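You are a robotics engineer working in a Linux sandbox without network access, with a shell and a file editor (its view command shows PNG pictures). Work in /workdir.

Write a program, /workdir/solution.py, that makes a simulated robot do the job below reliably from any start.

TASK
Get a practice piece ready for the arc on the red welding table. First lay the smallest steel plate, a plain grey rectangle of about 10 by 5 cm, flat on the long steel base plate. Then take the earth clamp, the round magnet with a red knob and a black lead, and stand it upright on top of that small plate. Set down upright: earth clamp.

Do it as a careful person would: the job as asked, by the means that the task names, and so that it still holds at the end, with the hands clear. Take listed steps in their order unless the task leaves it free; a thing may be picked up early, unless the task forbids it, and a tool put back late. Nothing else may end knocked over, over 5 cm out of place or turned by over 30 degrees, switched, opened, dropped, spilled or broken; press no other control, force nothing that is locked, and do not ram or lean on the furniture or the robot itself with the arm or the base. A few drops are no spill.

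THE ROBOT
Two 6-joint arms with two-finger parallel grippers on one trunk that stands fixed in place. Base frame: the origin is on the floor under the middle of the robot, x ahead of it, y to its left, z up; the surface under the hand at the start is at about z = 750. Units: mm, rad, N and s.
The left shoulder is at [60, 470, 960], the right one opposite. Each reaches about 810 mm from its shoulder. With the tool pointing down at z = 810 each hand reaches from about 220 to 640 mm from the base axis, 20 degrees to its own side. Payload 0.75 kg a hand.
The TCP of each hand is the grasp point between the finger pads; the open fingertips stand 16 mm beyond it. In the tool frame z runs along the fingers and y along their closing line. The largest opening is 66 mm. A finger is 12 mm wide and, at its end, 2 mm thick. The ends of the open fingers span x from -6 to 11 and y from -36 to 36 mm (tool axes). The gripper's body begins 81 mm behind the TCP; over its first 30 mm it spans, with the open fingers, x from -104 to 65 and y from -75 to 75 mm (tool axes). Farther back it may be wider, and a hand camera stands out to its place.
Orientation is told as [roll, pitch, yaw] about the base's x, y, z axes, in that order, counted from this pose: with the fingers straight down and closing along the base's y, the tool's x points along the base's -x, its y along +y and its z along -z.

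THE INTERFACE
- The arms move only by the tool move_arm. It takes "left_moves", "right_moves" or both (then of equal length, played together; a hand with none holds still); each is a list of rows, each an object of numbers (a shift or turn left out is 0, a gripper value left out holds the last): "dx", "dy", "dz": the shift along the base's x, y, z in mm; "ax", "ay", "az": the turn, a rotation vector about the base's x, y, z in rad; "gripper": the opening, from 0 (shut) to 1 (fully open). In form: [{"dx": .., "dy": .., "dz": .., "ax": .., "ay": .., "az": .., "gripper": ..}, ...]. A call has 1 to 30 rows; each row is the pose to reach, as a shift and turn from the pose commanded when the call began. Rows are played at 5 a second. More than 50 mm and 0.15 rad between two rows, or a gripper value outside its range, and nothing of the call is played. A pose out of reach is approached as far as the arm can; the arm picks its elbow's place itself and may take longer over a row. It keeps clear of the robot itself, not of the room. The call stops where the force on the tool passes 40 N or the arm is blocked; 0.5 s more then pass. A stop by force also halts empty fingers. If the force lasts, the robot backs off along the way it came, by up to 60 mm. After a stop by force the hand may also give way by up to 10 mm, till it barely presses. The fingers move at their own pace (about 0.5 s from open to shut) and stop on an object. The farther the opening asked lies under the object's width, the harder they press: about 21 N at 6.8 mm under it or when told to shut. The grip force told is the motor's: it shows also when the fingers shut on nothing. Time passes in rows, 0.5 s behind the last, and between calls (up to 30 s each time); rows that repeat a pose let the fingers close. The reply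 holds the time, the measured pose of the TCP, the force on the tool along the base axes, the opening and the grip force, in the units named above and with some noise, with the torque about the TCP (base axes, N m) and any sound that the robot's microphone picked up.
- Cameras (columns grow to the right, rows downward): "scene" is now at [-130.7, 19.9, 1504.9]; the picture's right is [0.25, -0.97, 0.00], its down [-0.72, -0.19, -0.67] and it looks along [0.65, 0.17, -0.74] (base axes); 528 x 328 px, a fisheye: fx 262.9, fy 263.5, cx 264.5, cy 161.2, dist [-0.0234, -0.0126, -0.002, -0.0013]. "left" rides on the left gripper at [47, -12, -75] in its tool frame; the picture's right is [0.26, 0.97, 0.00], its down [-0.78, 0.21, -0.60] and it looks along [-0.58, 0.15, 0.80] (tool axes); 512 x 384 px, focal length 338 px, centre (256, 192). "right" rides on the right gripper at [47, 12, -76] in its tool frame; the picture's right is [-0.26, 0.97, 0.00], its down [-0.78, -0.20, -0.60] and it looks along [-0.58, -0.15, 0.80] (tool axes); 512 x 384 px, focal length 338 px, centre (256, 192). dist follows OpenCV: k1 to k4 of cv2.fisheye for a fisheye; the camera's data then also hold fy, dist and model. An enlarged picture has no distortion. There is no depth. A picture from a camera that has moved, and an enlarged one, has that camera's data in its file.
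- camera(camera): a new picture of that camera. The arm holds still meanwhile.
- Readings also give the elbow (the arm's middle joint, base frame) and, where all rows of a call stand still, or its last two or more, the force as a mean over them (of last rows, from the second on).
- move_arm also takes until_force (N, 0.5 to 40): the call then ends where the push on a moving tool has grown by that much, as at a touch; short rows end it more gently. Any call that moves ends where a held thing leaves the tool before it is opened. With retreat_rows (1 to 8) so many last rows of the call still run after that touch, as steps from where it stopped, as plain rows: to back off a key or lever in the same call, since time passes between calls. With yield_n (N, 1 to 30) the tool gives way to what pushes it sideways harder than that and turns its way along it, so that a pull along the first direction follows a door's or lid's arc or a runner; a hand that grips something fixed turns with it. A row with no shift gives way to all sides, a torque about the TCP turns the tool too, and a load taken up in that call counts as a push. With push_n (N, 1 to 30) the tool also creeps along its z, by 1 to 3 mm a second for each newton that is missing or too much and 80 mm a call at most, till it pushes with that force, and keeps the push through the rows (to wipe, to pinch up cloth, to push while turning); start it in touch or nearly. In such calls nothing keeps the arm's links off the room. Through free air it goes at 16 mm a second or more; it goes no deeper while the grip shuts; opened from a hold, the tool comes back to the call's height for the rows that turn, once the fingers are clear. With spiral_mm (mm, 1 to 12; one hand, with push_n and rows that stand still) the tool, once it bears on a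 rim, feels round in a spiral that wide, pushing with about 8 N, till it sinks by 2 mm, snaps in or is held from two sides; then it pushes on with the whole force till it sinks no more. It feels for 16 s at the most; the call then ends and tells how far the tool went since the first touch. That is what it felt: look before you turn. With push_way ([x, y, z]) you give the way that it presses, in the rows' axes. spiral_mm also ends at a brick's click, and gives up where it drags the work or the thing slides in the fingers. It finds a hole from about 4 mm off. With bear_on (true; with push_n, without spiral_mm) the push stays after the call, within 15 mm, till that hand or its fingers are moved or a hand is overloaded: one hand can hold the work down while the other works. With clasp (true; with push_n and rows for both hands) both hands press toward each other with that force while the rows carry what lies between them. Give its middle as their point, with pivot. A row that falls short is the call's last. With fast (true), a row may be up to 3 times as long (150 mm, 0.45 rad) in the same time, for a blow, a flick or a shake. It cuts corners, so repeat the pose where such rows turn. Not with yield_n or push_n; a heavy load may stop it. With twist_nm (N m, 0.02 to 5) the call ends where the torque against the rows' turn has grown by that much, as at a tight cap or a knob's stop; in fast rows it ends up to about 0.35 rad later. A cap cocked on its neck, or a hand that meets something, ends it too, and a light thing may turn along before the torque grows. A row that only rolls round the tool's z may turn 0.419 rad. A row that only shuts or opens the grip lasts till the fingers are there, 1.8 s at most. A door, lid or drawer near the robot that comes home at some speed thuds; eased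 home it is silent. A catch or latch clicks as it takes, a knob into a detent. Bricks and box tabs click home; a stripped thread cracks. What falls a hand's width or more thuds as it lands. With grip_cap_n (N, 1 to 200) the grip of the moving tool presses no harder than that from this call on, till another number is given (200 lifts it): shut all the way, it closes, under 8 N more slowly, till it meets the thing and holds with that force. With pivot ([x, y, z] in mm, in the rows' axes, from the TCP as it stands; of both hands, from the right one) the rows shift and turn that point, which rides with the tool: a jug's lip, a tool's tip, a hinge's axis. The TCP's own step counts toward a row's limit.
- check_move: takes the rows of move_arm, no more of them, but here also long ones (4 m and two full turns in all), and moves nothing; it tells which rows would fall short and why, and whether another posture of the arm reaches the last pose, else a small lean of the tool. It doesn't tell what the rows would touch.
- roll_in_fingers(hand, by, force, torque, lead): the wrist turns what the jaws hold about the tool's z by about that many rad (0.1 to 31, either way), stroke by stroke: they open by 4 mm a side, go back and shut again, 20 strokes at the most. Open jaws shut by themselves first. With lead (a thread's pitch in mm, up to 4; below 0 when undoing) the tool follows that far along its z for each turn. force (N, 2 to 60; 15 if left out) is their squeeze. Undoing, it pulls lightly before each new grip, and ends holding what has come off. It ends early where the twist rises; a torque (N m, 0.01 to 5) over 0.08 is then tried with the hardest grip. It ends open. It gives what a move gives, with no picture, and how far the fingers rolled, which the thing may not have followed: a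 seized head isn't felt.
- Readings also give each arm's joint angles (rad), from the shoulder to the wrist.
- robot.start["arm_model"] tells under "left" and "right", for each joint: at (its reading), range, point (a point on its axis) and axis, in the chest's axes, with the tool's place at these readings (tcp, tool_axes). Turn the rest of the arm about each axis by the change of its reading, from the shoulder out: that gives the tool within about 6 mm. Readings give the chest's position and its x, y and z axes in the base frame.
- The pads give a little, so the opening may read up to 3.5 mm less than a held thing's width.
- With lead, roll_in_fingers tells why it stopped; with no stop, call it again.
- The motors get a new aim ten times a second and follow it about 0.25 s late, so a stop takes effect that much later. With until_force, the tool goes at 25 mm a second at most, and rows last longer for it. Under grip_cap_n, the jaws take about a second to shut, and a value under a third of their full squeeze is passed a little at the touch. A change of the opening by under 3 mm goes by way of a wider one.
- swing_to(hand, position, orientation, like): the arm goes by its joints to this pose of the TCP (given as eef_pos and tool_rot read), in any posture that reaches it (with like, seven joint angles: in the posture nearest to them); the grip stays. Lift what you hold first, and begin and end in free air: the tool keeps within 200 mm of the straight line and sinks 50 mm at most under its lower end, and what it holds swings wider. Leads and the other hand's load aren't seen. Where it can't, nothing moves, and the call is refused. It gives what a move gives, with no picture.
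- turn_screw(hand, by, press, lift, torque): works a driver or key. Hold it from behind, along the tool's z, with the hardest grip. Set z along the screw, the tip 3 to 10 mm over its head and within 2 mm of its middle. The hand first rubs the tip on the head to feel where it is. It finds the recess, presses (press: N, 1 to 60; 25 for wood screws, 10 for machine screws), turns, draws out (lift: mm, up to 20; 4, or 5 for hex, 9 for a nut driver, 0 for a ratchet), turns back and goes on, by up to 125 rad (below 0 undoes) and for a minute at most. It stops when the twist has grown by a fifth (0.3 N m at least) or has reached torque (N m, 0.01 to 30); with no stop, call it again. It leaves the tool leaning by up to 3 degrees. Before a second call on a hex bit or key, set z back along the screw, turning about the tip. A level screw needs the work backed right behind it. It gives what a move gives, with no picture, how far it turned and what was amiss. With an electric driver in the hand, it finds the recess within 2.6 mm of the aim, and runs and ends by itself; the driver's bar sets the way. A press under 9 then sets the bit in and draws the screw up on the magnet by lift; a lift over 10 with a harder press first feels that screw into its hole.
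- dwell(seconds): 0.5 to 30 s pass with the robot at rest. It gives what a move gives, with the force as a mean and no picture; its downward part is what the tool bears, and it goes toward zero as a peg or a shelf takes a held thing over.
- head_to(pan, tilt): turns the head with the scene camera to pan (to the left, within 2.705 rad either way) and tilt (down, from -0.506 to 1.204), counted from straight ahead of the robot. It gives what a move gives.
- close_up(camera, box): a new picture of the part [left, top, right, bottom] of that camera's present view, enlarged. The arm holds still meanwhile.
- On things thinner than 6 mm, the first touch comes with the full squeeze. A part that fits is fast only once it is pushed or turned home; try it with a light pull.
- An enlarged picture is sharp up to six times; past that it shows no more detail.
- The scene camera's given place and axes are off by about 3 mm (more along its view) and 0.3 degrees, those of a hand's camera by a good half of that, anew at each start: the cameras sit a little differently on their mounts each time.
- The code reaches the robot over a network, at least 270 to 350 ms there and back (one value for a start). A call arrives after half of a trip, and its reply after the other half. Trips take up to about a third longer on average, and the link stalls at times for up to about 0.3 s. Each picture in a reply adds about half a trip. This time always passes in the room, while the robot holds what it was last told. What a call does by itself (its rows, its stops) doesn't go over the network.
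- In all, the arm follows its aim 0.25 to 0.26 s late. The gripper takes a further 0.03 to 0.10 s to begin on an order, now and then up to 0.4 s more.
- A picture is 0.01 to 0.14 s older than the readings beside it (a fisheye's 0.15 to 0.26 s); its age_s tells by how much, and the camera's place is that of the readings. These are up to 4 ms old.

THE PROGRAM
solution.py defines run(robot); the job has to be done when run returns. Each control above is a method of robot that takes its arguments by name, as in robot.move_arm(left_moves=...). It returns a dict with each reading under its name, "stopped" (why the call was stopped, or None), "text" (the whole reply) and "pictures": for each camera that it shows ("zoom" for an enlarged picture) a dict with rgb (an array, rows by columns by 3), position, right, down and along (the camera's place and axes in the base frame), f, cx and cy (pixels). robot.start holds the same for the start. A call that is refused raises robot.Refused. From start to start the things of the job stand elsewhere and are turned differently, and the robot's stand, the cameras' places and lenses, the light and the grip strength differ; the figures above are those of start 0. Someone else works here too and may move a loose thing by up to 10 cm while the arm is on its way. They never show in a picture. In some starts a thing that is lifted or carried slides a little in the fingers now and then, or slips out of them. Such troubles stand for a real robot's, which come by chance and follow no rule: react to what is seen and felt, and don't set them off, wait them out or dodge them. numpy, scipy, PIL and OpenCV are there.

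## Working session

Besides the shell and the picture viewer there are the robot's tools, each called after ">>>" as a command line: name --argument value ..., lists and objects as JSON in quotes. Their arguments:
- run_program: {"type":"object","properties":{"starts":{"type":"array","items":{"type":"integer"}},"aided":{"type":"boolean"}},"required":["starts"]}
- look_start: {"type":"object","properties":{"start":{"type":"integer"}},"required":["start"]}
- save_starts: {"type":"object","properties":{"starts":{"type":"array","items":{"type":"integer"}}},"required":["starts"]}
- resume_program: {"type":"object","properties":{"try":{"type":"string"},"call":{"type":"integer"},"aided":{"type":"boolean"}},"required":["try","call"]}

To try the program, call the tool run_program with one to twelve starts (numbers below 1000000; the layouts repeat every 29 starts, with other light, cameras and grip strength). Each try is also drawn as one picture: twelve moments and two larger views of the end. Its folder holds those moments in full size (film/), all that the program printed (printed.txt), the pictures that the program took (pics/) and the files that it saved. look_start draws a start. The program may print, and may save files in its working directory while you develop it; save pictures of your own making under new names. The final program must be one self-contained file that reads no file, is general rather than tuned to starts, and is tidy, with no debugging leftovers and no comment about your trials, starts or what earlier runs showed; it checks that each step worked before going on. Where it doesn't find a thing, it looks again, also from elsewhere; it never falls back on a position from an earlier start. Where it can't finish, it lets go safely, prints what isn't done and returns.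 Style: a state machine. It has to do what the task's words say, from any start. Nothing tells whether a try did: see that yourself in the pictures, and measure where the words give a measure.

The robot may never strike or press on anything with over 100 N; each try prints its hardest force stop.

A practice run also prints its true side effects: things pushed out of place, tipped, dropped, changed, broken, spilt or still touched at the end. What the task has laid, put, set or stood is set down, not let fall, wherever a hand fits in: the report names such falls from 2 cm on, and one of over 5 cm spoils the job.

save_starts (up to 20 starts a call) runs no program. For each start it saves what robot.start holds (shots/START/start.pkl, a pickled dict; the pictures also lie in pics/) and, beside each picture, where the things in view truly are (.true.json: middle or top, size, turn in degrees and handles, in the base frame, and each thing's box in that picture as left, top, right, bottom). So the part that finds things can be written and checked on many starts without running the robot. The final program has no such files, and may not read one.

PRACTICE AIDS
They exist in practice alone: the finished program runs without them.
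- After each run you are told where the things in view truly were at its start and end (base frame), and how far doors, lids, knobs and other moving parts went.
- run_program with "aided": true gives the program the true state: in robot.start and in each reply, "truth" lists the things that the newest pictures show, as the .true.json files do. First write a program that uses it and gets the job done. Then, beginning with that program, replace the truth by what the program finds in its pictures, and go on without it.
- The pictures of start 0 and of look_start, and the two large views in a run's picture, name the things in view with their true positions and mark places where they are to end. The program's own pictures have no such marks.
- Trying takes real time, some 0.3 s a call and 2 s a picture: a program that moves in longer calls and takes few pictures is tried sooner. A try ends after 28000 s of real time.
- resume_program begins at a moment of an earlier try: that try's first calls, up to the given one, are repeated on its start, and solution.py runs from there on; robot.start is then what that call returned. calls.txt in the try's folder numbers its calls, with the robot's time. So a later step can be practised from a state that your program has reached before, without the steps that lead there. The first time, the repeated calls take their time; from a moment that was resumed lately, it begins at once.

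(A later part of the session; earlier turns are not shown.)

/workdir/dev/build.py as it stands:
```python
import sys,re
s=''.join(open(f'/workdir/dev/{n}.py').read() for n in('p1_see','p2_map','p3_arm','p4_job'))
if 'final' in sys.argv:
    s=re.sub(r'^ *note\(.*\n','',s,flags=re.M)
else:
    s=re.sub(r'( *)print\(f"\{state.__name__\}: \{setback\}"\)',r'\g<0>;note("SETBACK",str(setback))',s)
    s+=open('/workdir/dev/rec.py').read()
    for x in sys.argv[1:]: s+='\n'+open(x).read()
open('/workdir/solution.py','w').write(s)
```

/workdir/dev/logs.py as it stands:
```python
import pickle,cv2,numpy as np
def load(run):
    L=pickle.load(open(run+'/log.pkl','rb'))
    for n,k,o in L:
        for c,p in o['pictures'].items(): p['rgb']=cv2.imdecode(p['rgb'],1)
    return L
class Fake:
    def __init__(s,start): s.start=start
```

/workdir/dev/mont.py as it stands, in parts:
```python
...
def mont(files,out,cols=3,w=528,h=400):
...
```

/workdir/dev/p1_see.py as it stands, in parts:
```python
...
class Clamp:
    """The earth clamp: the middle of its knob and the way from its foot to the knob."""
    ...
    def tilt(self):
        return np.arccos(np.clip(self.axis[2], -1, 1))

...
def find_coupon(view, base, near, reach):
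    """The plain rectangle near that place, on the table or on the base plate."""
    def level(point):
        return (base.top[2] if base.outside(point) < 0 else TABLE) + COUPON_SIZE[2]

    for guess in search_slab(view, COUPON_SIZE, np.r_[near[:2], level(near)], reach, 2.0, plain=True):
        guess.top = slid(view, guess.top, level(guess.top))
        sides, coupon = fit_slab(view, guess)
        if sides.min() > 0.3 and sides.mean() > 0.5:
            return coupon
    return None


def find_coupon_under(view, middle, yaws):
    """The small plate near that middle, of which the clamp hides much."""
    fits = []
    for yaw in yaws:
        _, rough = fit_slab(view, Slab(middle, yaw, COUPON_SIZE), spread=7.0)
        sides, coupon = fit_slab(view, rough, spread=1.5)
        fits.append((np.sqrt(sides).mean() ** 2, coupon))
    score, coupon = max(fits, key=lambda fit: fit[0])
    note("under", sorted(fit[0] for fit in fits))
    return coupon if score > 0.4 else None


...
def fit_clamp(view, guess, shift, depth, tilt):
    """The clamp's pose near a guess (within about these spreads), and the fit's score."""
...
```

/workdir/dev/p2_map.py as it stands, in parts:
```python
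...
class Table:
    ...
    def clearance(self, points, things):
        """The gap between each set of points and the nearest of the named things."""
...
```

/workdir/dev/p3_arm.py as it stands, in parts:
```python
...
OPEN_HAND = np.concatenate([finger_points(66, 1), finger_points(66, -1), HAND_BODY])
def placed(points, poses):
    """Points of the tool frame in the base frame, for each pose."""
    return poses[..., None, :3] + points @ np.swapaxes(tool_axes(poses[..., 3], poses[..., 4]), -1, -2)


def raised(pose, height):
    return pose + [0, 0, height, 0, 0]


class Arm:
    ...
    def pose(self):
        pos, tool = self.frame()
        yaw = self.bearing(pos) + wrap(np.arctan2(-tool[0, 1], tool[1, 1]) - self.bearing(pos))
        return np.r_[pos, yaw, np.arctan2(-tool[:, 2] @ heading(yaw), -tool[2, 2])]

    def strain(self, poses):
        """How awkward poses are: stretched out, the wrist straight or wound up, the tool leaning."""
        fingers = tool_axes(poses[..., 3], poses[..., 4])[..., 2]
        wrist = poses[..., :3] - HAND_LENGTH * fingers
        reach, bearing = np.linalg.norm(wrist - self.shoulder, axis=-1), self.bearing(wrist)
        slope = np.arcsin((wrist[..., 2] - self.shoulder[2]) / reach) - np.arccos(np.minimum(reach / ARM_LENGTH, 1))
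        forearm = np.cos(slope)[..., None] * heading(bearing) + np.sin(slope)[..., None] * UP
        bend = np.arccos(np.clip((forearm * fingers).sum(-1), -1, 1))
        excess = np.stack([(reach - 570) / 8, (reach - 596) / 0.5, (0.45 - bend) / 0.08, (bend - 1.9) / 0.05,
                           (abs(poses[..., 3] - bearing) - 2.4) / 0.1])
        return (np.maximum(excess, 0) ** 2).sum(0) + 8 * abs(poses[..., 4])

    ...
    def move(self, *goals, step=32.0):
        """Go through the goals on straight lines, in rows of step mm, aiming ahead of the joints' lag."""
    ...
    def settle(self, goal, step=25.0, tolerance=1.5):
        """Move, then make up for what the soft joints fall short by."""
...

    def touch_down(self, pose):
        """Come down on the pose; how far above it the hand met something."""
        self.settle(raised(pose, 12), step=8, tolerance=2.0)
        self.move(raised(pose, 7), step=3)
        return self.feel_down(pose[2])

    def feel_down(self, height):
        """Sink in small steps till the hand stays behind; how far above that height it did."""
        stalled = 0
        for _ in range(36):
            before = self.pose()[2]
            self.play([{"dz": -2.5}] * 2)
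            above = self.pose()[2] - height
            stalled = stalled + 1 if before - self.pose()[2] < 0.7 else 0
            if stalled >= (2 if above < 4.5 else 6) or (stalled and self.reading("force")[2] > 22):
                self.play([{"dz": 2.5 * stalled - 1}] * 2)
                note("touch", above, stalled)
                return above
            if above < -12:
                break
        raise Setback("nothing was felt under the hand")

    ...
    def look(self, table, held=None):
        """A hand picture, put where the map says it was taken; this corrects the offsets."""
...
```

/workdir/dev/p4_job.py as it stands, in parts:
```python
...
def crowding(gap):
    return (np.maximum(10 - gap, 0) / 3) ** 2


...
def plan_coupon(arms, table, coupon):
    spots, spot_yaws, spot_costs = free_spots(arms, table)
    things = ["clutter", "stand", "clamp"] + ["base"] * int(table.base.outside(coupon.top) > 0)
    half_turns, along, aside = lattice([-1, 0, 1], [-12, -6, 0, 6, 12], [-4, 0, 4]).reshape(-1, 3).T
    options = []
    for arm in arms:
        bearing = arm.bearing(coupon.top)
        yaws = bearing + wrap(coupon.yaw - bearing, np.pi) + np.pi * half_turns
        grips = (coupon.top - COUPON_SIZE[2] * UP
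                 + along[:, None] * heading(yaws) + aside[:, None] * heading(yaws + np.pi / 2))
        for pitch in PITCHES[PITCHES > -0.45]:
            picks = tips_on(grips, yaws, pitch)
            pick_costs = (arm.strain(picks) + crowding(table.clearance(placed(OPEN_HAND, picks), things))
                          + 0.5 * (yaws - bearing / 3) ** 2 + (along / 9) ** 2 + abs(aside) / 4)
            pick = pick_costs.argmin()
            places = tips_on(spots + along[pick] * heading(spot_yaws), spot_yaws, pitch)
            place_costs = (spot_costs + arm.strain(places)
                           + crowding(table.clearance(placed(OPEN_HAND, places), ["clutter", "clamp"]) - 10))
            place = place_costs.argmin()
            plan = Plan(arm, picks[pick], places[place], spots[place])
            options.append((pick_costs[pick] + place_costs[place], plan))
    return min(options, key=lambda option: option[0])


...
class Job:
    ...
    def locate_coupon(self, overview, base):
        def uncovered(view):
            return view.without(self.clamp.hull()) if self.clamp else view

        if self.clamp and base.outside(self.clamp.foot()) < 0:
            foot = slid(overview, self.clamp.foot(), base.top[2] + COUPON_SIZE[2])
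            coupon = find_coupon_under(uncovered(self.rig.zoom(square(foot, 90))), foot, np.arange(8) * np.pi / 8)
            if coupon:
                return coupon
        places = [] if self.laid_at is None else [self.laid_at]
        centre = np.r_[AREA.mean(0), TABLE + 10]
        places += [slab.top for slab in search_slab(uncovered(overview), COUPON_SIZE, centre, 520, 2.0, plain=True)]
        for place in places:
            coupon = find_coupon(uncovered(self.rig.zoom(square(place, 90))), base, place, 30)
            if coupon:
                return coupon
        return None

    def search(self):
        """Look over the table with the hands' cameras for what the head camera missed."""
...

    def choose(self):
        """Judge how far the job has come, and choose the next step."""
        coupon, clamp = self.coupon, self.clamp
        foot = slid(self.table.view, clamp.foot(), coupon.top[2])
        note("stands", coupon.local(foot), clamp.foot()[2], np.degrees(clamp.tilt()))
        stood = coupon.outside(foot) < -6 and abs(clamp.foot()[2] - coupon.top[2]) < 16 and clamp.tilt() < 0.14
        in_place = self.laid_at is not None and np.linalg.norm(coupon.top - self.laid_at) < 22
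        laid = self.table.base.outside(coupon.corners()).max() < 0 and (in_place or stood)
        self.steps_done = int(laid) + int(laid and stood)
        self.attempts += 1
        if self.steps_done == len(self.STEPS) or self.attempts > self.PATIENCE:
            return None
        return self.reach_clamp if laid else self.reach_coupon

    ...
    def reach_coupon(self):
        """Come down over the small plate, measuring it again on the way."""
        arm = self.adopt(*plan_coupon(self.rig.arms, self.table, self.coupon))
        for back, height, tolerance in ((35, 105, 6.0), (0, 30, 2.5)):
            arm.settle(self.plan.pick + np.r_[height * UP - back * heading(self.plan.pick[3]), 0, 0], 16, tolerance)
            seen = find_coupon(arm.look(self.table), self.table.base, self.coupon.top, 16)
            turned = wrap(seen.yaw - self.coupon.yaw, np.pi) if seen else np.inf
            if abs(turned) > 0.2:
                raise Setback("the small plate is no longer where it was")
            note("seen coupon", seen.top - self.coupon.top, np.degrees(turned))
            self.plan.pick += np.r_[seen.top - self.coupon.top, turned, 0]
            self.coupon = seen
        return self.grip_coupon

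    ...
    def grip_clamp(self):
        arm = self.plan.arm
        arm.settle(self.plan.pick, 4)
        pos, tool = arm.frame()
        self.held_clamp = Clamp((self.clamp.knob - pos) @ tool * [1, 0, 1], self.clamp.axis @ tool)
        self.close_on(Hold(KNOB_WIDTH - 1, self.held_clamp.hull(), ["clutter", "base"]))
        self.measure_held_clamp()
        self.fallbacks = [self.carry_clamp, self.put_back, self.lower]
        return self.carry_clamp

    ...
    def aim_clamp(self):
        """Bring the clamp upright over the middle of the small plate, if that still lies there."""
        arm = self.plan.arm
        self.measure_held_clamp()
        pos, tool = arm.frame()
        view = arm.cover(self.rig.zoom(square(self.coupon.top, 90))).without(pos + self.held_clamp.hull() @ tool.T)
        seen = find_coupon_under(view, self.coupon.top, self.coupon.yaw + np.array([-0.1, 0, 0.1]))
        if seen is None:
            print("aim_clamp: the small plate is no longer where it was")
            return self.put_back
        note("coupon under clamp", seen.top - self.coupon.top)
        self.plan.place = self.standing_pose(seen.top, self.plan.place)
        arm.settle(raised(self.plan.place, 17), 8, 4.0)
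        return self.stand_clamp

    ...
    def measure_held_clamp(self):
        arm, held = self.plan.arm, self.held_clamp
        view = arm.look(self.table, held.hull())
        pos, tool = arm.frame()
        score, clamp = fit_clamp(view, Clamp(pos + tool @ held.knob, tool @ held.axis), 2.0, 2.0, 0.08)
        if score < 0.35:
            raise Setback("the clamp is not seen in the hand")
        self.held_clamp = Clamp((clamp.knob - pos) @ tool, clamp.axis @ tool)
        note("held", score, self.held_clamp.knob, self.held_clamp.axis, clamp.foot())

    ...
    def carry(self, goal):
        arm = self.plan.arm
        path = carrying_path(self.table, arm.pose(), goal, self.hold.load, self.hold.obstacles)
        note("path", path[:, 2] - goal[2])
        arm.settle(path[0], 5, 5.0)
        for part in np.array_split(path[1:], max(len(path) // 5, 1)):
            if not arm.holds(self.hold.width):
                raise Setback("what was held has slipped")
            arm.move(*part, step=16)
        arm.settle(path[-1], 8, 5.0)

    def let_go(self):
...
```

```bash
cd /workdir; sed -n '12,45p' runs/007_start6/trace.txt | cut -c1-170; echo; sed -n '/state carry_clamp/,$p' runs/007_start16/trace.txt | cut -c1-150 | head -75; cat > dev/pics.py <<'E'
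import sys; sys.path.insert(0,'/workdir/dev')
from logs import load; from mont import mont
ims=[];cache={}
for a in sys.argv[1:]:
    r,ii=a.split(':');L=cache.setdefault(r,None) or load('/workdir/runs/'+r);cache[r]=L
    for i in ii.split(','): ims+= [p['rgb'] for p in L[int(i)][2]['pictures'].values()][-1:]
mont(ims,'/tmp/m.png',min(3,len(ims)))
E
```

```text
    spot 0.56
    spot 0.56
#8 close_up scene [('coupon', [334.0, 241.0, 753.0], 58.0, 0), (' clamp', [309.0, 9.0, 808.0], -90.0, 1)]
    spot 0.73
    clamp parts [0.58 0.8 0.59 0.79]
#9 close_up scene [('coupon', [334.0, 241.0, 753.0], 58.0, 0), (' clamp', [309.0, 9.0, 808.0], -90.0, 1)]
    sides [0.55 0.85 0.77 0.69]
    found slab([512.91 5.39 758. ] 89.8) slab([332.64 237.89 756. ] 58.0) clamp([299.98 7.81 820.53] [0.02 0. 1. ])
    state choose
    stands [-207.39 -102.26 0. ] 773.54 0.97
    state reach_coupon
    plan 5.81 left [332.64 237.89 766.  1.01 0. ] [533.38 185.34 774. -0.  0. ]
#10 t=15.4 l n=9 [333.5 239.7 929.9 -0.35 -0.01] F [-9.0, 9.3, -1.8] w 66.1  
#11 camera left [('coupon', [334.0, 241.0, 753.0], 58.0, 0), (' clamp', [309.0, 9.0, 808.0], -90.0, 1)]
    reg [-1.2 1.66 -1.63] [-4.67 -0.38 -3.59] 0.66 [0. 0. 0. 0. 0. 0.]
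#12 t=21.9 l n=14 [333.61 236.69 928.65 1.01 -0.01] F [-10.1, 8.7, -2.4] w 66.1  
#13 t=23.9 l n=6 [312.07 210.73 871.25 1.02 -0.01] F [0.9, -1.4, 6.6] w 66.1  
#14 camera left [('coupon', [334.0, 241.0, 753.0], 58.0, 0), (' clamp', [309.0, 9.0, 808.0], -90.0, 1)]
    reg [ 0.08 -0.12 0.16] [-0.78 -2.47 0.07] 0.47 [-0.58 0.02 0.74 2.19 -0.24 -3.14]
    sides [0.26 0.64 0.82 0.55]
    SETBACK the small plate is no longer where it was
    state recover
    state let_go
#15 t=27.0 l n=4 [310.79 208.37 870.54 1.02 -0.01] F [-0.6, 0.9, 4.9] w 66.1  
#16 t=28.9 l n=5 [311.87 206.72 916.21 1.02 -0.01] F [1.7, -0.8, -9.5] w 66.1  
    state survey
#17 t=31.9 l n=11 [ 332.48 465.62 1006.4  0.  0.04] F [2.9, -1.7, -7.5] w 66.1  
#18 close_up scene [('coupon', [334.0, 241.0, 753.0], 58.0, 0), (' clamp', [309.0, 9.0, 808.0], -90.0, 1)]
    sides [0.73 0.85 0.43 0.54]
    spot 0.74
    spot 0.6
    spot 0.57
    spot 0.56
#19 close_up scene [('coupon', [334.0, 241.0, 753.0], 58.0, 0), (' clamp', [309.0, 9.0, 808.0], -90.0, 1)]

    state carry_clamp
    path [29.62 29.62 28. 28. 28. 28. 28. 28. 16. 16. 16. 16. 16. 16. 16. 16. ]
#57 t=97.4 r n=4 [ 347.35 -143.56 830.22 0.2 -0.29] F [1.1, 0.5, -13.1] w 30.4  
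#58 t=99.0 r n=4 [ 348.79 -139.96 839.43 0.19 -0.3 ] F [2.6, -1.2, -13.4] w 30.4  
#59 t=101.0 r n=6 [ 411.64 -115.55 843.48 0.33 -0.3 ] F [-11.5, -11.5, -1.0] w 30.4  
#60 t=103.5 r n=8 [480.91 -93.66 825.19 0.46 -0.3 ] F [-14.9, -13.3, -0.9] w 30.2  
#61 t=105.5 r n=6 [548.19 -71.75 822.36 0.58 -0.3 ] F [-22.7, -17.5, -1.5] w 30.2  
    state aim_clamp
#62 camera right [('coupon', [547.0, -74.0, 761.0], 1.0, 0), (' clamp', [560.0, -66.0, 803.0], -69.0, 2)]
    reg [ 0.35 0.12 -0.1 ] [ 1.36 2.08 -0.18] 0.46 [-0.57 0.46 -1.01 0.52 2.09 2.07]
    clamp parts [0.41 0.79 0.63 0.7 ]
    held 0.58 [0.24 0.67 1.09] [-0.35 0.05 -0.94] [548. -72.07 774.18]
#63 close_up scene [('coupon', [547.0, -74.0, 761.0], 1.0, 0), (' clamp', [560.0, -66.0, 803.0], -69.0, 2)]
    sides [0.6 0.87 0.52]
    sides [0.62 0.87 0.47]
    sides [0.63 0.87 0.48]
    sides [0.63 0.87 0.48]
    sides [0.63 0.87 0.48]
    sides [0.62 0.87 0.48]
    under [0.64 0.65 0.65]
    coupon under clamp [ 0.09 -0.36 0. ]
#64 t=108.8 r n=2 [546.13 -75.04 811.93 0.58 -0.32] F [23.5, 20.0, -9.0] w 30.2  
#65 t=110.5 r n=4 [546.29 -74.64 812.36 0.58 -0.34] F [10.7, 9.1, 0.4] w 30.2 stopped in row 4 (right hand): the force on the tool passed its limit at
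    SETBACK the right arm stopped in row 4 (right hand): the force on the tool passed its limit at 40 N (the readings are from after the stop); the co
    state recover
    state carry_clamp
    path [16. 16.]
#66 t=112.3 r n=5 [544.01 -76.42 815.8 0.58 -0.31] F [-7.3, -4.8, -9.9] w 30.2  ['stops so far: 1, the hardest at 40 N']
#67 t=113.9 r n=4 [542.11 -75.44 815.22 0.58 -0.31] F [23.9, 21.4, -11.5] w 30.2  ['stops so far: 1, the hardest at 40 N']
#68 t=115.5 r n=4 [543.82 -75.78 817.51 0.58 -0.31] F [11.1, 10.5, -15.4] w 30.2  ['stops so far: 1, the hardest at 40 N']
#69 t=117.1 r n=4 [545.23 -75.73 819.18 0.58 -0.32] F [12.4, 11.3, -18.4] w 30.2  ['stops so far: 1, the hardest at 40 N']
#70 t=118.5 r n=3 [546.58 -74.24 823.89 0.58 -0.33] F [12.1, 11.4, -19.4] w 30.2  ['stops so far: 1, the hardest at 40 N']
#71 t=119.6 r n=2 [545.22 -76.01 816.74 0.58 -0.33] F [-16.9, -14.7, -4.8] w 30.2 stopped in row 2 (right hand): the force on the tool passed its limi
    SETBACK the right arm stopped in row 2 (right hand): the force on the tool passed its limit at 40 N (the readings are from after the stop); the co
    state recover
    state put_back
    path [16. 16. 16. 16. 16. 16. 16. 16. 16. 16. 16. 16. 16. 16. 16.]
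#72 t=121.9 r n=7 [543.9 -75.01 828.93 0.58 -0.3 ] F [-1.9, -0.4, -12.8] w 30.2  ['stops so far: 2, the hardest at 40 N']
#73 t=123.8 r n=5 [542.06 -76.49 828.48 0.58 -0.29] F [4.7, 2.0, -0.7] w 30.2 stopped in row 5 (right hand): the force on the tool passed its limit at
    SETBACK the right arm stopped in row 5 (right hand): the force on the tool passed its limit at 40 N (the readings are from after the stop); the co
    state recover
    state lower
#74 t=125.0 r n=2 [541.47 -76.78 826.58 0.58 -0.29] F [3.7, 5.1, 0.3] w 30.2  ['stops so far: 3, the hardest at 40 N']
#75 t=126.3 r n=2 [541.68 -76.48 826.07 0.58 -0.29] F [3.0, 2.9, 1.5] w 30.2  ['stops so far: 3, the hardest at 40 N']
#76 t=127.5 r n=2 [541.7 -76.48 824.46 0.58 -0.29] F [0.5, 0.9, 1.6] w 30.2  ['stops so far: 3, the hardest at 40 N']
#77 t=128.7 r n=2 [541.34 -76.37 821.03 0.58 -0.29] F [3.2, 2.1, 1.4] w 30.2  ['stops so far: 3, the hardest at 40 N']
#78 t=129.8 r n=2 [540.97 -76.36 819.22 0.58 -0.29] F [2.4, 2.3, 0.6] w 30.2  ['stops so far: 3, the hardest at 40 N']
#79 t=131.1 r n=2 [540.87 -76.67 814.5 0.58 -0.29] F [-1.1, -0.5, 0.5] w 30.2  ['stops so far: 3, the hardest at 40 N']
#80 t=132.3 r n=2 [540.57 -76.66 813.1 0.58 -0.29] F [-10.4, -8.3, -0.2] w 30.2  ['stops so far: 3, the hardest at 40 N']
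#81 t=133.5 r n=2 [541.5 -76.08 812.47 0.58 -0.29] F [1.6, 1.5, 1.0] w 30.2  ['stops so far: 3, the hardest at 40 N']
#82 t=134.7 r n=2 [541.94 -75.68 811.94 0.58 -0.3 ] F [7.1, 6.3, 6.4] w 30.2  ['stops so far: 3, the hardest at 40 N']
#83 t=135.9 r n=2 [541.94 -75.68 812.04 0.58 -0.3 ] F [-2.0, -2.0, 0.0] w 30.2  ['stops so far: 3, the hardest at 40 N']
    touch -0.11 2.
    state let_go
#84 t=137.7 r n=4 [541.9 -76.36 811.87 0.58 -0.3 ] F [-4.9, -3.2, -0.4] w 65.9  ['stops so far: 3, the hardest at 40 N']
#85 t=140.5 r n=10 [516.19 -95.06 908.21 0.58 -0.27] F [15.8, 11.7, -3.5] w 65.9  ['stops so far: 3, the hardest at 40 N']
    state survey
#86 t=144.3 r n=15 [ 331.91 -466.73 1025.96 -0.  -0.03] F [11.3, 1.3, 1.1] w 65.9  ['stops so far: 3, the hardest at 40 N']
#87 close_up scene [('coupon', [540.0, -78.0, 761.0], 1.0, 0), (' clamp', [551.0, -72.0, 792.0], -68.0, 2)]
    sides [0.79 0.91 0.69 0.59]
    spot 0.56
    spot 0.45
    spot 0.44
    spot 0.43
#88 close_up scene [('coupon', [540.0, -78.0, 761.0], 1.0, 0), (' clamp', [551.0, -72.0, 792.0], -68.0, 2)]
    spot 0.57
    clamp parts [0.62 0.83 0.64 0.72]
#89 close_up scene [('coupon', [540.0, -78.0, 761.0], 1.0, 0), (' clamp', [551.0, -72.0, 792.0], -68.0, 2)]
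    sides [0.56 0.88 0.49]
    sides [0.55 0.88 0.49]
    sides [0.13 0.55 0.88 0.47]
    sides [0.55 0.88 0.49]
    sides [0.11 0.56 0.88 0.45]
    sides [0.55 0.88 0.49]
    sides [0.02 0.32 0.62 0.31]
```

```bash
cd /workdir; python3 dev/pics.py 007_start6:9,14 007_start3:14; grep -E 'plan |path|touch|held|under|seen|stands|found' runs/007_start{2,3,7,19}/trace.txt | grep -v 'close_up' | cut -c14-170 | sed 's/trace.txt://; s/  */ /g'
```

```text
t2/ found slab([518.74 2.36 758. ] 90.1) slab([257.3 133.91 756. ] 96.2) clamp([295. 3.22 831.16] [0. 0. 1.])
t2/ stands [-135.89 -39.92 0. ] 784.16 0.17
t2/ plan 6.3 left [256.66 139.87 766. -1.46 0. ] [492.38 192.31 774. 0. 0. ]
t2/ seen coupon [-0.02 -0.2 -0. ] -0.06
t2/ seen coupon [-0.11 0.51 0. ] 0.09
t2/ touch -1.66 2.
t2/ path [16. 16. 16. 16. 16. 16. 16. 16. 16. 16. 16. 16. 16. 16. 16. 16. 16. 16.]
t2/ touch 0.12 2.
t2/ found slab([518.76 2.35 758. ] 90.1) slab([499.66 193.14 764. ] 0.2) clamp([295.12 3.21 830.95] [0. 0. 1.])
t2/ stands [-193.56 -189.24 0. ] 783.95 0.12
t2/ plan 0. left [295.12 3.21 830.95 -0. 0. ] [499.66 193.14 811. 0.38 0. ]
t2/ seen clamp [ 1.85 -0.74 -3.07] [-0. -0. 1.]
t2/ seen clamp [-0.16 0.34 0. ] [-0. -0. 1.]
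t2/ held 0.55 [ 0.2 -0.78 -0.92] [ 0. 0.02 -1. ] [297.42 1.31 781.13]
t2/ path [28.21 28.21 28. 28. 28. 28. 28. 28. 16. 16. 16. 16. 16. 16. 16. 16. 16. 16. 16. 16. ]
t2/ held 0.59 [ 0.07 -0.85 -2.45] [-0. 0.03 -1. ] [500.43 188.57 781.67]
t2/ under [0.61 0.61 0.61]
t2/ coupon under clamp [ 0.08 -0.01 0. ]
t2/ touch 0.5 2.
t2/ under [0.16 0.17 0.17 0.59 0.59 0.59 0.59 0.6 ]
t2/ found slab([518.89 2.33 758. ] 90.1) slab([500.56 192.93 764. ] 0.0) clamp([499.3 193.99 814.9 ] [0.04 0.06 1. ])
t2/ stands [ 0.43 -0.82 0. ] 768.02 4.14
t3/ found slab([564.86 -41.4 758. ] 90.2) slab([275.48 156.82 756. ] 112.2) clamp([348.5 -42.11 823.69] [ 0.02 -0. 1. ])
t3/ stands [-217.63 -3.92 -0. ] 776.7 0.93
t3/ plan 9.64 left [275.48 156.82 766. -1.18 0. ] [544.04 148.51 774. 0. 0. ]
t3/ seen coupon [-0.15 -0.26 0. ] -0.02
t3/ seen coupon [-0.5 1.18 0. ] -0.02
t3/ touch 0.05 2.
t3/ path [16. 16. 16. 16. 16. 16. 16. 16. 16. 16. 16. 16. 16. 16. 16. 16. 16. 16. 16. 16.]
t3/ touch -0.56 2.
t3/ found slab([564.92 -41.38 758. ] 90.3) slab([547.11 144.42 764. ] 0.6) clamp([348.53 -42.11 823.66] [ 0.02 -0. 1. ])
t3/ stands [-193.05 -185. 0. ] 776.66 0.91
t3/ plan 2.14 left [348.53 -42.11 823.66 -0.6 -0.1 ] [547.11 144.42 811. -0.22 -0.1 ]
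t3/ seen clamp [-2.49 0.23 3.52] [0.01 0. 1. ]
t3/ seen clamp [ 0.46 -0.39 -0.7 ] [ 0.02 -0.01 1. ]
t3/ held 0.62 [ 3.95 -0.73 2.26] [-0.08 -0.01 -1. ] [346.07 -42.62 780.65]
t3/ path [31.29 31.29 31. 31. 31. 31. 31. 31. 16. 16. 16. 16. 16. 16. 16. 16. 16. 16. 16. 16. ]
t3/ held 0.61 [ 3.2 -0.47 3.35] [-0.13 -0.01 -0.99] [543.01 140.99 777.52]
t3/ under [0.58 0.58 0.58]
t3/ coupon under clamp [-0.01 0.38 0. ]
t3/ touch -0.57 2.
t3/ under [0.15 0.15 0.17 0.6 0.61 0.61 0.61 0.61]
t3/ found slab([564.81 -40.9 758. ] 90.2) slab([549.5 143.23 764. ] 0.8) clamp([557.28 140.94 807.69] [0.04 0.02 1. ])
t3/ stands [ 2.86 -3.74 0. ] 760.74 2.47
t7/ found slab([465.37 3.43 758. ] 90.1) slab([292.32 116.56 756. ] 1.6) clamp([247.55 4.79 824.06] [-0. 0. 1.])
t7/ stands [ -36.55 -110.86 0. ] 777.06 0.32
t7/ plan 3.78 left [292.32 116.56 766. 0.03 0. ] [445.28 83.41 774. 0. 0. ]
t7/ seen coupon [ 0.29 -0.6 0. ] 0.03
t7/ seen coupon [-0.88 0.07 0. ] -0.17
t7/ touch -1.29 2.
t7/ path [16. 16. 16. 16. 16. 16. 16. 16. 16. 16. 16. 16.]
t7/ touch -0.53 2.
t7/ found slab([465.37 3.52 758. ] 90.1) slab([443.41 85.18 764. ] 0.6) clamp([247.71 4.79 823.78] [-0. 0. 1.])
t7/ stands [-189.47 -78.66 0. ] 776.78 0.33
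t7/ plan 0. left [247.71 4.79 823.78 -0. 0. ] [443.41 85.18 811. 0.38 0. ]
t7/ seen clamp [-1.24 -0.49 1.23] [ 0. -0. 1.]
t7/ seen clamp [-0.79 0.31 1.35] [ 0.01 -0. 1. ]
t7/ held 0.42 [ 3.02 -3.7 -1.19] [ 0.12 -0.1 -0.99] [247.54 2.75 783.19]
t7/ path [29.4 29.4 28. 28. 28. 28. 28. 28. 28. 16. 16. 16. 16. 16. 16. 16. ]
t7/ held 0.59 [ 1.29 -0.29 -0.88] [-0.01 -0.02 -1. ] [440.16 82.43 781.58]
t7/ under [0.59 0.59 0.59]
t7/ coupon under clamp [ 0.09 -0.09 0. ]
t7/ touch 1.47 2.
t7/ under [0.12 0.12 0.13 0.6 0.6 0.6 0.6 0.6 ]
t7/ found slab([465.36 3.45 758. ] 90.1) slab([443.62 85.02 764. ] 0.5) clamp([448.66 86.61 808.76] [ 0.05 -0. 1. ])
t7/ stands [0.81 1.5 0. ] 761.83 3.1
t19/ found slab([519.42 60.25 758. ] 90.0) slab([354.58 156.78 756. ] 175.2) clamp([297.93 60.11 826.16] [-0. -0.01 1. ])
t19/ stands [34.73 97.8 0. ] 779.16 0.37
t19/ plan 8.23 left [366.87 159.77 766. -0.08 0. ] [511.41 140.25 774. 0. 0. ]
t19/ seen coupon [ 0.76 -0.24 0. ] -0.38
t19/ seen coupon [-0.72 -0.16 0. ] 0.39
t19/ touch -3.12 2.
t19/ path [16. 16. 16. 16. 16. 16. 16. 16. 16. 16. 16.]
t19/ touch -0.54 2.
t19/ found slab([519.46 60.23 758. ] 90.0) slab([499.05 139.16 764. ] 0.3) clamp([297.85 60.1 826.31] [-0. -0.01 1. ])
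t19/ stands [-192.43 -76.52 0. ] 779.31 0.35
t19/ plan 0. left [297.85 60.1 826.31 -0. 0. ] [499.05 139.16 811. 0.38 0. ]
t19/ seen clamp [ 0.04 -0.39 0.62] [-0.01 -0. 1. ]
t19/ seen clamp [-0.42 0.06 0.03] [-0. -0.01 1. ]
t19/ held 0.57 [ 0.95 -0.35 0.84] [ 0.01 -0.02 -1. ] [297.93 58.92 780.33]
t19/ path [29.16 29.16 28. 28. 28. 28. 28. 28. 28. 28. 28. 28. 28. 16. 16. 16. ]
t19/ held 0.6 [ 0.84 -0.24 -1.59] [-0. -0. -1.] [500.25 137.41 779.44]
t19/ under [0.62 0.62 0.62]
t19/ coupon under clamp [0.01 0.47 0. ]
t19/ touch 3.09 2.
t19/ under [0.14 0.14 0.21 0.64 0.64 0.64 0.64 0.64]
t19/ found slab([519.38 60.14 758. ] 90.0) slab([499.62 139.3 764. ] 0.9) clamp([499.2 140.34 813.8 ] [0.07 0.01 1. ])
t19/ stands [-1.08 1.34 0. ] 766.91 3.88
```

View /tmp/m.png

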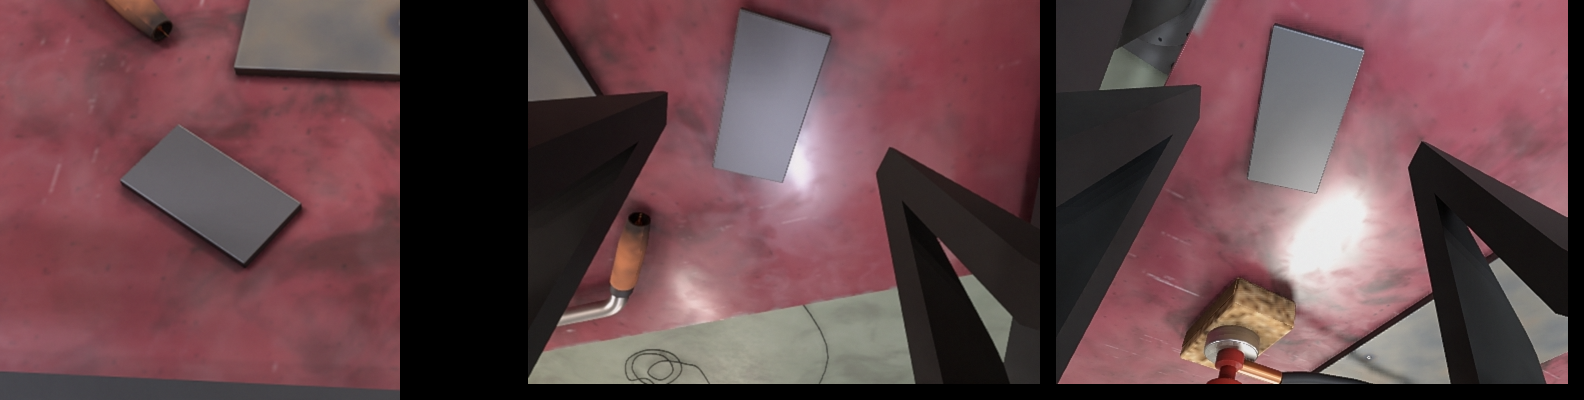

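```bash
cd /workdir; cat > dev/ed.py <<'E'
def sub(f,a,b):
    f=f'/workdir/dev/{f}.py';s=open(f).read(); assert s.count(a)==1,(f,a,s.count(a)); open(f,'w').write(s.replace(a,b))
def between(f,a,b,new):
    f=f'/workdir/dev/{f}.py';s=open(f).read(); assert s.count(a)==1,(a,s.count(a)); i=s.index(a); j=s.index(b,i) if b else len(s); open(f,'w').write(s[:i]+new+s[j:])
E
python3 - <<'E'
exec(open('/workdir/dev/ed.py').read())
f='p1_see'
sub(f,"if sides.min() > 0.3 and sides.mean() > 0.5:","if sides.min() > 0.25 and sides.mean() > 0.52:")
sub(f,'''def find_coupon_under(view, middle, yaws):
    """The small plate near that middle, of which the clamp hides much."""''','''def confirm_coupon(view, middle, yaws):
    """The small plate where it is expected; there a side may be faint or hidden."""''')
f='p3_arm'
sub(f,"(reach - 570) / 8,","(reach - 535) / 17,")
between(f,'    def touch_down(','    def feel_down(','''    def touch_down(self, pose):
        """Come down on the pose without rising again; how far above it the hand met something."""
        for height in (18, 14, 11, 9, 7):
            above = self.pose()[2] - pose[2]
            if above > max(height - 6, 4):
                self.move(raised(pose, min(height, above - 1)), step=6)
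        return self.feel_down(pose[2])

''')
f='p4_job'
s=open('/workdir/dev/p4_job.py').read().replace('find_coupon_under','confirm_coupon');open('/workdir/dev/p4_job.py','w').write(s)
sub(f,"seen = find_coupon(arm.look(self.table), self.table.base, self.coupon.top, 16)","seen = self.see_coupon(arm.look(self.table))")
sub(f,"seen = confirm_coupon(view, self.coupon.top, self.coupon.yaw + np.array([-0.1, 0, 0.1]))","seen = self.see_coupon(view)")
sub(f,'''    def choose(self):''','''    def see_coupon(self, view):
        return confirm_coupon(view, self.coupon.top, self.coupon.yaw + np.array([-0.1, 0, 0.1]))

    def choose(self):''')
sub(f,"clamp.tilt() < 0.14","clamp.tilt() < 0.2")
sub(f,'''        self.measure_held_clamp()
        self.fallbacks = [self.carry_clamp''','''        self.fallbacks = [self.carry_clamp''')
sub(f,'''        arm.settle(raised(self.plan.place, 17), 8, 4.0)
''','')
sub(f,'''        score, clamp = fit_clamp(view, Clamp(pos + tool @ held.knob, tool @ held.axis), 2.0, 2.0, 0.08)
''','''        guess = Clamp(pos + tool @ held.knob, tool @ held.axis)
        score, clamp = max((fit_clamp(view, guess, shift, shift, shift / 25) for shift in (0.7, 2.0, 4.0)),
                           key=lambda fit: fit[0])
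''')
sub(f,"(arm.strain(picks) + crowding(table.clearance(placed(OPEN_HAND, picks), things))\n","(arm.strain(picks) + crowding(table.clearance(placed(OPEN_HAND, picks), things)) - 12 * min(pitch, 0)\n")
sub(f,"        arm.settle(path[-1], 8, 5.0)\n","")
E
python3 dev/build.py && python3 -c "import solution"
cat > dev/sum.sh <<'E'
#!/bin/bash
# short digest of a run: dev/sum.sh 008
python3 - "$@" <<'P'
import sys,glob,re
for d in sorted(glob.glob(f'/workdir/runs/{sys.argv[1]}_start*'),key=lambda s:int(s.split('start')[-1])):
    T=open(d+'/trace.txt').read().split('\n');o=[];mx=0
    for l in T:
        l=re.sub(' +',' ',l.strip())
        m=re.search(r'F \[(.*?)\]',l)
        if m: mx=max(mx,sum(float(x)**2 for x in m[1].split(','))**.5)
        if l.startswith('plan'):
            v=re.findall(r'\[(.*?)\]',l);o.append(' '.join(l.split()[:3])+' p'+v[0].split()[4])
        if l.startswith('touch'): o.append('t'+l.split()[1])
        if l.startswith('held'): o.append('held'+l.split()[1])
        if l.startswith('SETBACK'): o.append('!!'+l[8:40])
        if l.startswith('stands'): last=l
        if l.startswith('reg'): o.append('r'+re.sub(r'\[.*?\]','',l).split()[1][1:])
        if l.startswith('cpu'): o.append(l)
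    print(d.split('/')[-1][9:],' '.join(o),f'Fmax {mx:.0f}',last)
P
E
chmod +x dev/sum.sh
```

```text
(no output)
```

>>> run_program --starts '[6,16,8,10,12,13,14,15,20,21]' --aided true

```text
start 6: the program ran to its end; ended at 134 s after 84 calls; force stops 0; side effects: none; picture: runs/008_start6/film.png
truly, at the start (base frame, mm): steel coupon middle [334.0, 241.0, 753.0], turned 58.0 degrees; steel base plate middle [517.0, 9.0, 754.0], turned -90.0 degrees; magnetic earth clamp middle [309.0, 9.0, 808.0], turned -90.0 degrees; sanding block middle [301.0, 0.0, 765.0], turned -90.0 degrees; gas nozzle middle [473.0, 321.0, 762.0], turned -40.0 degrees; thin test plate middle [552.0, -98.0, 769.0], turned -95.0 degrees; thick test plate middle [548.0, -103.0, 762.0], turned -87.0 degrees; welded test plate middle [568.0, -105.0, 774.0], turned -52.0 degrees; torch trigger middle [646.0, 351.0, 766.0], slid to -0.0 (shut 0.0, open 5.0); welding torch middle [626.0, 340.0, 765.0], turned -40.0 degrees
truly, at the end (base frame, mm): steel coupon middle [496.0, 202.0, 761.0], turned -1.0 degrees; steel base plate middle [517.0, 9.0, 754.0], turned -90.0 degrees; magnetic earth clamp middle [506.0, 211.0, 792.0], turned -70.0 degrees; gas nozzle middle [473.0, 321.0, 762.0], turned -40.0 degrees; torch trigger middle [646.0, 351.0, 766.0], slid to -0.0 (shut 0.0, open 5.0); welding torch middle [626.0, 340.0, 765.0], turned -40.0 degrees; tacked steel tee middle [700.0, -450.0, 778.0], turned -90.0 degrees
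truly, parts that move: torch trigger slides from 0 (shut) to 5 (open) mm: -0 at the start, -0 to -0 on the way, -0 at the end
Done.

start 16: the program ran to its end; ended at 122 s after 72 calls; force stops 0; side effects: none; picture: runs/008_start16/film.png
truly, at the start (base frame, mm): steel coupon middle [298.0, 113.0, 753.0], turned 76.0 degrees; steel base plate middle [567.0, -141.0, 754.0], turned -90.0 degrees; magnetic earth clamp middle [359.0, -141.0, 808.0], turned -90.0 degrees; sanding block middle [351.0, -150.0, 765.0], turned -90.0 degrees; gas nozzle middle [523.0, 171.0, 762.0], turned -40.0 degrees; thin test plate middle [602.0, -248.0, 769.0], turned -95.0 degrees; thick test plate middle [598.0, -253.0, 762.0], turned -87.0 degrees; welded test plate middle [618.0, -255.0, 774.0], turned -52.0 degrees; torch trigger middle [696.0, 201.0, 766.0], slid to -0.0 (shut 0.0, open 5.0); welding torch middle [676.0, 190.0, 765.0], turned -40.0 degrees
truly, at the end (base frame, mm): steel coupon middle [547.0, -75.0, 761.0], turned 1.0 degrees; steel base plate middle [567.0, -141.0, 754.0], turned -90.0 degrees; magnetic earth clamp middle [558.0, -68.0, 792.0], turned -68.0 degrees; sanding block middle [351.0, -150.0, 765.0], turned -90.0 degrees; thick test plate middle [598.0, -253.0, 762.0], turned -87.0 degrees; thin test plate middle [602.0, -248.0, 769.0], turned -95.0 degrees; welded test plate middle [618.0, -255.0, 774.0], turned -52.0 degrees; gas nozzle middle [523.0, 171.0, 762.0], turned -40.0 degrees
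truly, parts that move: torch trigger slides from 0 (shut) to 5 (open) mm: -0 at the start, -0 to -0 on the way, -0 at the end
Done.

start 8: the program ran to its end; ended at 144 s after 89 calls; force stops 0; side effects: none; picture: runs/008_start8/film.png
truly, at the start (base frame, mm): steel coupon middle [297.0, 177.0, 753.0], turned 8.0 degrees; steel base plate middle [517.0, -41.0, 754.0], turned -90.0 degrees; magnetic earth clamp middle [309.0, -41.0, 808.0], turned -90.0 degrees; gas nozzle middle [473.0, 271.0, 762.0], turned -40.0 degrees; sanding block middle [301.0, -50.0, 765.0], turned -90.0 degrees; thin test plate middle [552.0, -148.0, 769.0], turned -95.0 degrees; thick test plate middle [548.0, -153.0, 762.0], turned -87.0 degrees; welded test plate middle [568.0, -155.0, 774.0], turned -52.0 degrees; torch trigger middle [646.0, 301.0, 766.0], slid to -0.0 (shut 0.0, open 5.0); welding torch middle [626.0, 290.0, 765.0], turned -40.0 degrees
truly, at the end (base frame, mm): steel coupon middle [494.0, 139.0, 761.0], turned 0.0 degrees; steel base plate middle [517.0, -41.0, 754.0], turned -90.0 degrees; magnetic earth clamp middle [505.0, 147.0, 792.0], turned -68.0 degrees; gas nozzle middle [473.0, 271.0, 762.0], turned -40.0 degrees; torch trigger middle [646.0, 301.0, 766.0], slid to -0.0 (shut 0.0, open 5.0); welding torch middle [626.0, 290.0, 765.0], turned -40.0 degrees; tacked steel tee middle [700.0, -500.0, 778.0], turned -90.0 degrees
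truly, parts that move: torch trigger slides from 0 (shut) to 5 (open) mm: -0 at the start, -0 to -0 on the way, -0 at the end
Done.

start 10: the program ran to its end; ended at 135 s after 84 calls; force stops 0; side effects: none; picture: runs/008_start10/film.png
truly, at the start (base frame, mm): steel coupon middle [296.0, 169.0, 753.0], turned 174.0 degrees; steel base plate middle [517.0, -41.0, 754.0], turned -90.0 degrees; magnetic earth clamp middle [309.0, -41.0, 808.0], turned -90.0 degrees; sanding block middle [301.0, -50.0, 765.0], turned -90.0 degrees; gas nozzle middle [473.0, 271.0, 762.0], turned -40.0 degrees; thin test plate middle [552.0, -148.0, 769.0], turned -95.0 degrees; thick test plate middle [548.0, -153.0, 762.0], turned -87.0 degrees; welded test plate middle [568.0, -155.0, 774.0], turned -52.0 degrees; torch trigger middle [646.0, 301.0, 766.0], slid to -0.0 (shut 0.0, open 5.0); welding torch middle [626.0, 290.0, 765.0], turned -40.0 degrees
truly, at the end (base frame, mm): steel coupon middle [494.0, 141.0, 761.0], turned -180.0 degrees; steel base plate middle [517.0, -41.0, 754.0], turned -90.0 degrees; magnetic earth clamp middle [503.0, 150.0, 792.0], turned -71.0 degrees; gas nozzle middle [473.0, 271.0, 762.0], turned -40.0 degrees; torch trigger middle [646.0, 301.0, 766.0], slid to -0.0 (shut 0.0, open 5.0); welding torch middle [626.0, 290.0, 765.0], turned -40.0 degrees; tacked steel tee middle [700.0, -500.0, 778.0], turned -90.0 degrees
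truly, parts that move: torch trigger slides from 0 (shut) to 5 (open) mm: -0 at the start, -0 to -0 on the way, -0 at the end
Done.

start 12: the program ran to its end; ended at 147 s after 87 calls; force stops 0; side effects: none; picture: runs/008_start12/film.png
truly, at the start (base frame, mm): steel coupon middle [307.0, 216.0, 753.0], turned -97.0 degrees; steel base plate middle [517.0, -41.0, 754.0], turned -90.0 degrees; magnetic earth clamp middle [309.0, -41.0, 808.0], turned -90.0 degrees; gas nozzle middle [473.0, 271.0, 762.0], turned -40.0 degrees; sanding block middle [301.0, -50.0, 765.0], turned -90.0 degrees; torch trigger middle [646.0, 301.0, 766.0], slid to -0.0 (shut 0.0, open 5.0); thin test plate middle [552.0, -148.0, 769.0], turned -95.0 degrees; thick test plate middle [548.0, -153.0, 762.0], turned -87.0 degrees; welding torch middle [626.0, 290.0, 765.0], turned -40.0 degrees; welded test plate middle [568.0, -155.0, 774.0], turned -52.0 degrees
truly, at the end (base frame, mm): steel coupon middle [498.0, 146.0, 761.0], turned 0.0 degrees; steel base plate middle [517.0, -41.0, 754.0], turned -90.0 degrees; magnetic earth clamp middle [511.0, 148.0, 792.0], turned -69.0 degrees; gas nozzle middle [473.0, 271.0, 762.0], turned -40.0 degrees; torch trigger middle [646.0, 301.0, 766.0], slid to -0.0 (shut 0.0, open 5.0); welding torch middle [626.0, 290.0, 765.0], turned -40.0 degrees; tacked steel tee middle [700.0, -500.0, 778.0], turned -90.0 degrees
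truly, parts that move: torch trigger slides from 0 (shut) to 5 (open) mm: -0 at the start, -0 to -0 on the way, -0 at the end
Done.

start 13: the program ran to its end; ended at 136 s after 85 calls; force stops 0; side effects: none; picture: runs/008_start13/film.png
truly, at the start (base frame, mm): steel coupon middle [270.0, 213.0, 753.0], turned 107.0 degrees; steel base plate middle [517.0, 59.0, 754.0], turned -90.0 degrees; magnetic earth clamp middle [309.0, 59.0, 808.0], turned -90.0 degrees; gas nozzle middle [473.0, 371.0, 762.0], turned -40.0 degrees; sanding block middle [301.0, 50.0, 765.0], turned -90.0 degrees; torch trigger middle [646.0, 401.0, 766.0], slid to -0.0 (shut 0.0, open 5.0); welding torch middle [626.0, 390.0, 765.0], turned -40.0 degrees; thin test plate middle [552.0, -48.0, 769.0], turned -95.0 degrees; thick test plate middle [548.0, -53.0, 762.0], turned -87.0 degrees; welded test plate middle [568.0, -55.0, 774.0], turned -52.0 degrees
truly, at the end (base frame, mm): steel coupon middle [498.0, 143.0, 761.0], turned -180.0 degrees; steel base plate middle [517.0, 59.0, 754.0], turned -90.0 degrees; magnetic earth clamp middle [509.0, 150.0, 792.0], turned -69.0 degrees; gas nozzle middle [473.0, 371.0, 762.0], turned -40.0 degrees; welding torch middle [626.0, 390.0, 765.0], turned -40.0 degrees; tacked steel tee middle [700.0, -400.0, 778.0], turned -90.0 degrees
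truly, parts that move: torch trigger slides from 0 (shut) to 5 (open) mm: -0 at the start, -0 to -0 on the way, -0 at the end
Done.

start 14: the program ran to its end; ended at 132 s after 79 calls; force stops 0; side effects: none; picture: runs/008_start14/film.png
truly, at the start (base frame, mm): steel coupon middle [271.0, 241.0, 753.0], turned -13.0 degrees; steel base plate middle [467.0, -41.0, 754.0], turned -90.0 degrees; magnetic earth clamp middle [259.0, -41.0, 808.0], turned -90.0 degrees; gas nozzle middle [423.0, 271.0, 762.0], turned -40.0 degrees; sanding block middle [251.0, -50.0, 765.0], turned -90.0 degrees; thin test plate middle [502.0, -148.0, 769.0], turned -95.0 degrees; thick test plate middle [498.0, -153.0, 762.0], turned -87.0 degrees; welded test plate middle [518.0, -155.0, 774.0], turned -52.0 degrees; torch trigger middle [596.0, 301.0, 766.0], slid to -0.0 (shut 0.0, open 5.0); welding torch middle [576.0, 290.0, 765.0], turned -40.0 degrees
truly, at the end (base frame, mm): steel coupon middle [446.0, 140.0, 761.0], turned 0.0 degrees; steel base plate middle [467.0, -41.0, 754.0], turned -90.0 degrees; magnetic earth clamp middle [458.0, 144.0, 792.0], turned -68.0 degrees; gas nozzle middle [423.0, 271.0, 762.0], turned -40.0 degrees; welding torch middle [576.0, 290.0, 765.0], turned -40.0 degrees; torch trigger middle [596.0, 301.0, 766.0], slid to -0.0 (shut 0.0, open 5.0); tacked steel tee middle [650.0, -500.0, 778.0], turned -90.0 degrees; thick test plate middle [498.0, -153.0, 762.0], turned -87.0 degrees; welded test plate middle [518.0, -155.0, 774.0], turned -52.0 degrees; thin test plate middle [502.0, -148.0, 769.0], turned -95.0 degrees
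truly, parts that move: torch trigger slides from 0 (shut) to 5 (open) mm: -0 at the start, -0 to -0 on the way, -0 at the end
Done.

start 15: the program ran to its end; ended at 131 s after 73 calls; force stops 0; side effects: none; picture: runs/008_start15/film.png
truly, at the start (base frame, mm): steel coupon middle [365.0, 163.0, 753.0], turned 76.0 degrees; steel base plate middle [567.0, 9.0, 754.0], turned -90.0 degrees; magnetic earth clamp middle [359.0, 9.0, 808.0], turned -90.0 degrees; sanding block middle [351.0, 0.0, 765.0], turned -90.0 degrees; gas nozzle middle [523.0, 321.0, 762.0], turned -40.0 degrees; torch trigger middle [696.0, 351.0, 766.0], slid to -0.0 (shut 0.0, open 5.0); welding torch middle [676.0, 340.0, 765.0], turned -40.0 degrees; thin test plate middle [602.0, -98.0, 769.0], turned -95.0 degrees; thick test plate middle [598.0, -103.0, 762.0], turned -87.0 degrees; welded test plate middle [618.0, -105.0, 774.0], turned -52.0 degrees
truly, at the end (base frame, mm): steel coupon middle [550.0, 201.0, 761.0], turned 179.0 degrees; steel base plate middle [567.0, 9.0, 754.0], turned -90.0 degrees; magnetic earth clamp middle [562.0, 209.0, 792.0], turned -70.0 degrees; gas nozzle middle [523.0, 321.0, 762.0], turned -40.0 degrees
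truly, parts that move: torch trigger slides from 0 (shut) to 5 (open) mm: -0 at the start, -0 to -0 on the way, -0 at the end
Done.

start 20: the program ran to its end; ended at 146 s after 85 calls; force stops 0; side effects: none; picture: runs/008_start20/film.png
truly, at the start (base frame, mm): steel coupon middle [364.0, 253.0, 753.0], turned -88.0 degrees; steel base plate middle [517.0, 59.0, 754.0], turned -90.0 degrees; magnetic earth clamp middle [309.0, 59.0, 808.0], turned -90.0 degrees; sanding block middle [301.0, 50.0, 765.0], turned -90.0 degrees; gas nozzle middle [473.0, 371.0, 762.0], turned -40.0 degrees; thin test plate middle [552.0, -48.0, 769.0], turned -95.0 degrees; thick test plate middle [548.0, -53.0, 762.0], turned -87.0 degrees; welded test plate middle [568.0, -55.0, 774.0], turned -52.0 degrees; torch trigger middle [646.0, 401.0, 766.0], slid to -0.0 (shut 0.0, open 5.0); welding torch middle [626.0, 390.0, 765.0], turned -40.0 degrees
truly, at the end (base frame, mm): steel coupon middle [543.0, 239.0, 761.0], turned -1.0 degrees; steel base plate middle [517.0, 59.0, 754.0], turned -90.0 degrees; magnetic earth clamp middle [557.0, 245.0, 792.0], turned -70.0 degrees; gas nozzle middle [473.0, 371.0, 762.0], turned -40.0 degrees; torch trigger middle [646.0, 401.0, 766.0], slid to -0.0 (shut 0.0, open 5.0); welding torch middle [626.0, 390.0, 765.0], turned -40.0 degrees
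truly, parts that move: torch trigger slides from 0 (shut) to 5 (open) mm: -0 at the start, -0 to -0 on the way, -0 at the end
Done.

start 21: the program ran to its end; ended at 124 s after 75 calls; force stops 0; side effects: none; picture: runs/008_start21/film.png
truly, at the start (base frame, mm): steel coupon middle [285.0, 175.0, 753.0], turned -147.0 degrees; steel base plate middle [467.0, 9.0, 754.0], turned -90.0 degrees; magnetic earth clamp middle [259.0, 9.0, 808.0], turned -90.0 degrees; thin test plate middle [502.0, -98.0, 769.0], turned -95.0 degrees; welded test plate middle [518.0, -105.0, 774.0], turned -52.0 degrees; thick test plate middle [498.0, -103.0, 762.0], turned -87.0 degrees; sanding block middle [251.0, 0.0, 765.0], turned -90.0 degrees; gas nozzle middle [423.0, 321.0, 762.0], turned -40.0 degrees; torch trigger middle [596.0, 351.0, 766.0], slid to -0.0 (shut 0.0, open 5.0); welding torch middle [576.0, 340.0, 765.0], turned -40.0 degrees
truly, at the end (base frame, mm): steel coupon middle [447.0, 92.0, 761.0], turned -179.0 degrees; steel base plate middle [467.0, 9.0, 754.0], turned -90.0 degrees; magnetic earth clamp middle [459.0, 97.0, 792.0], turned -69.0 degrees; gas nozzle middle [423.0, 321.0, 762.0], turned -40.0 degrees; welding torch middle [576.0, 340.0, 765.0], turned -40.0 degrees; tacked steel tee middle [650.0, -450.0, 778.0], turned -90.0 degrees
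truly, parts that move: torch trigger slides from 0 (shut) to 5 (open) mm: -0 at the start, -0 to -0 on the way, -0 at the end
Done.
```

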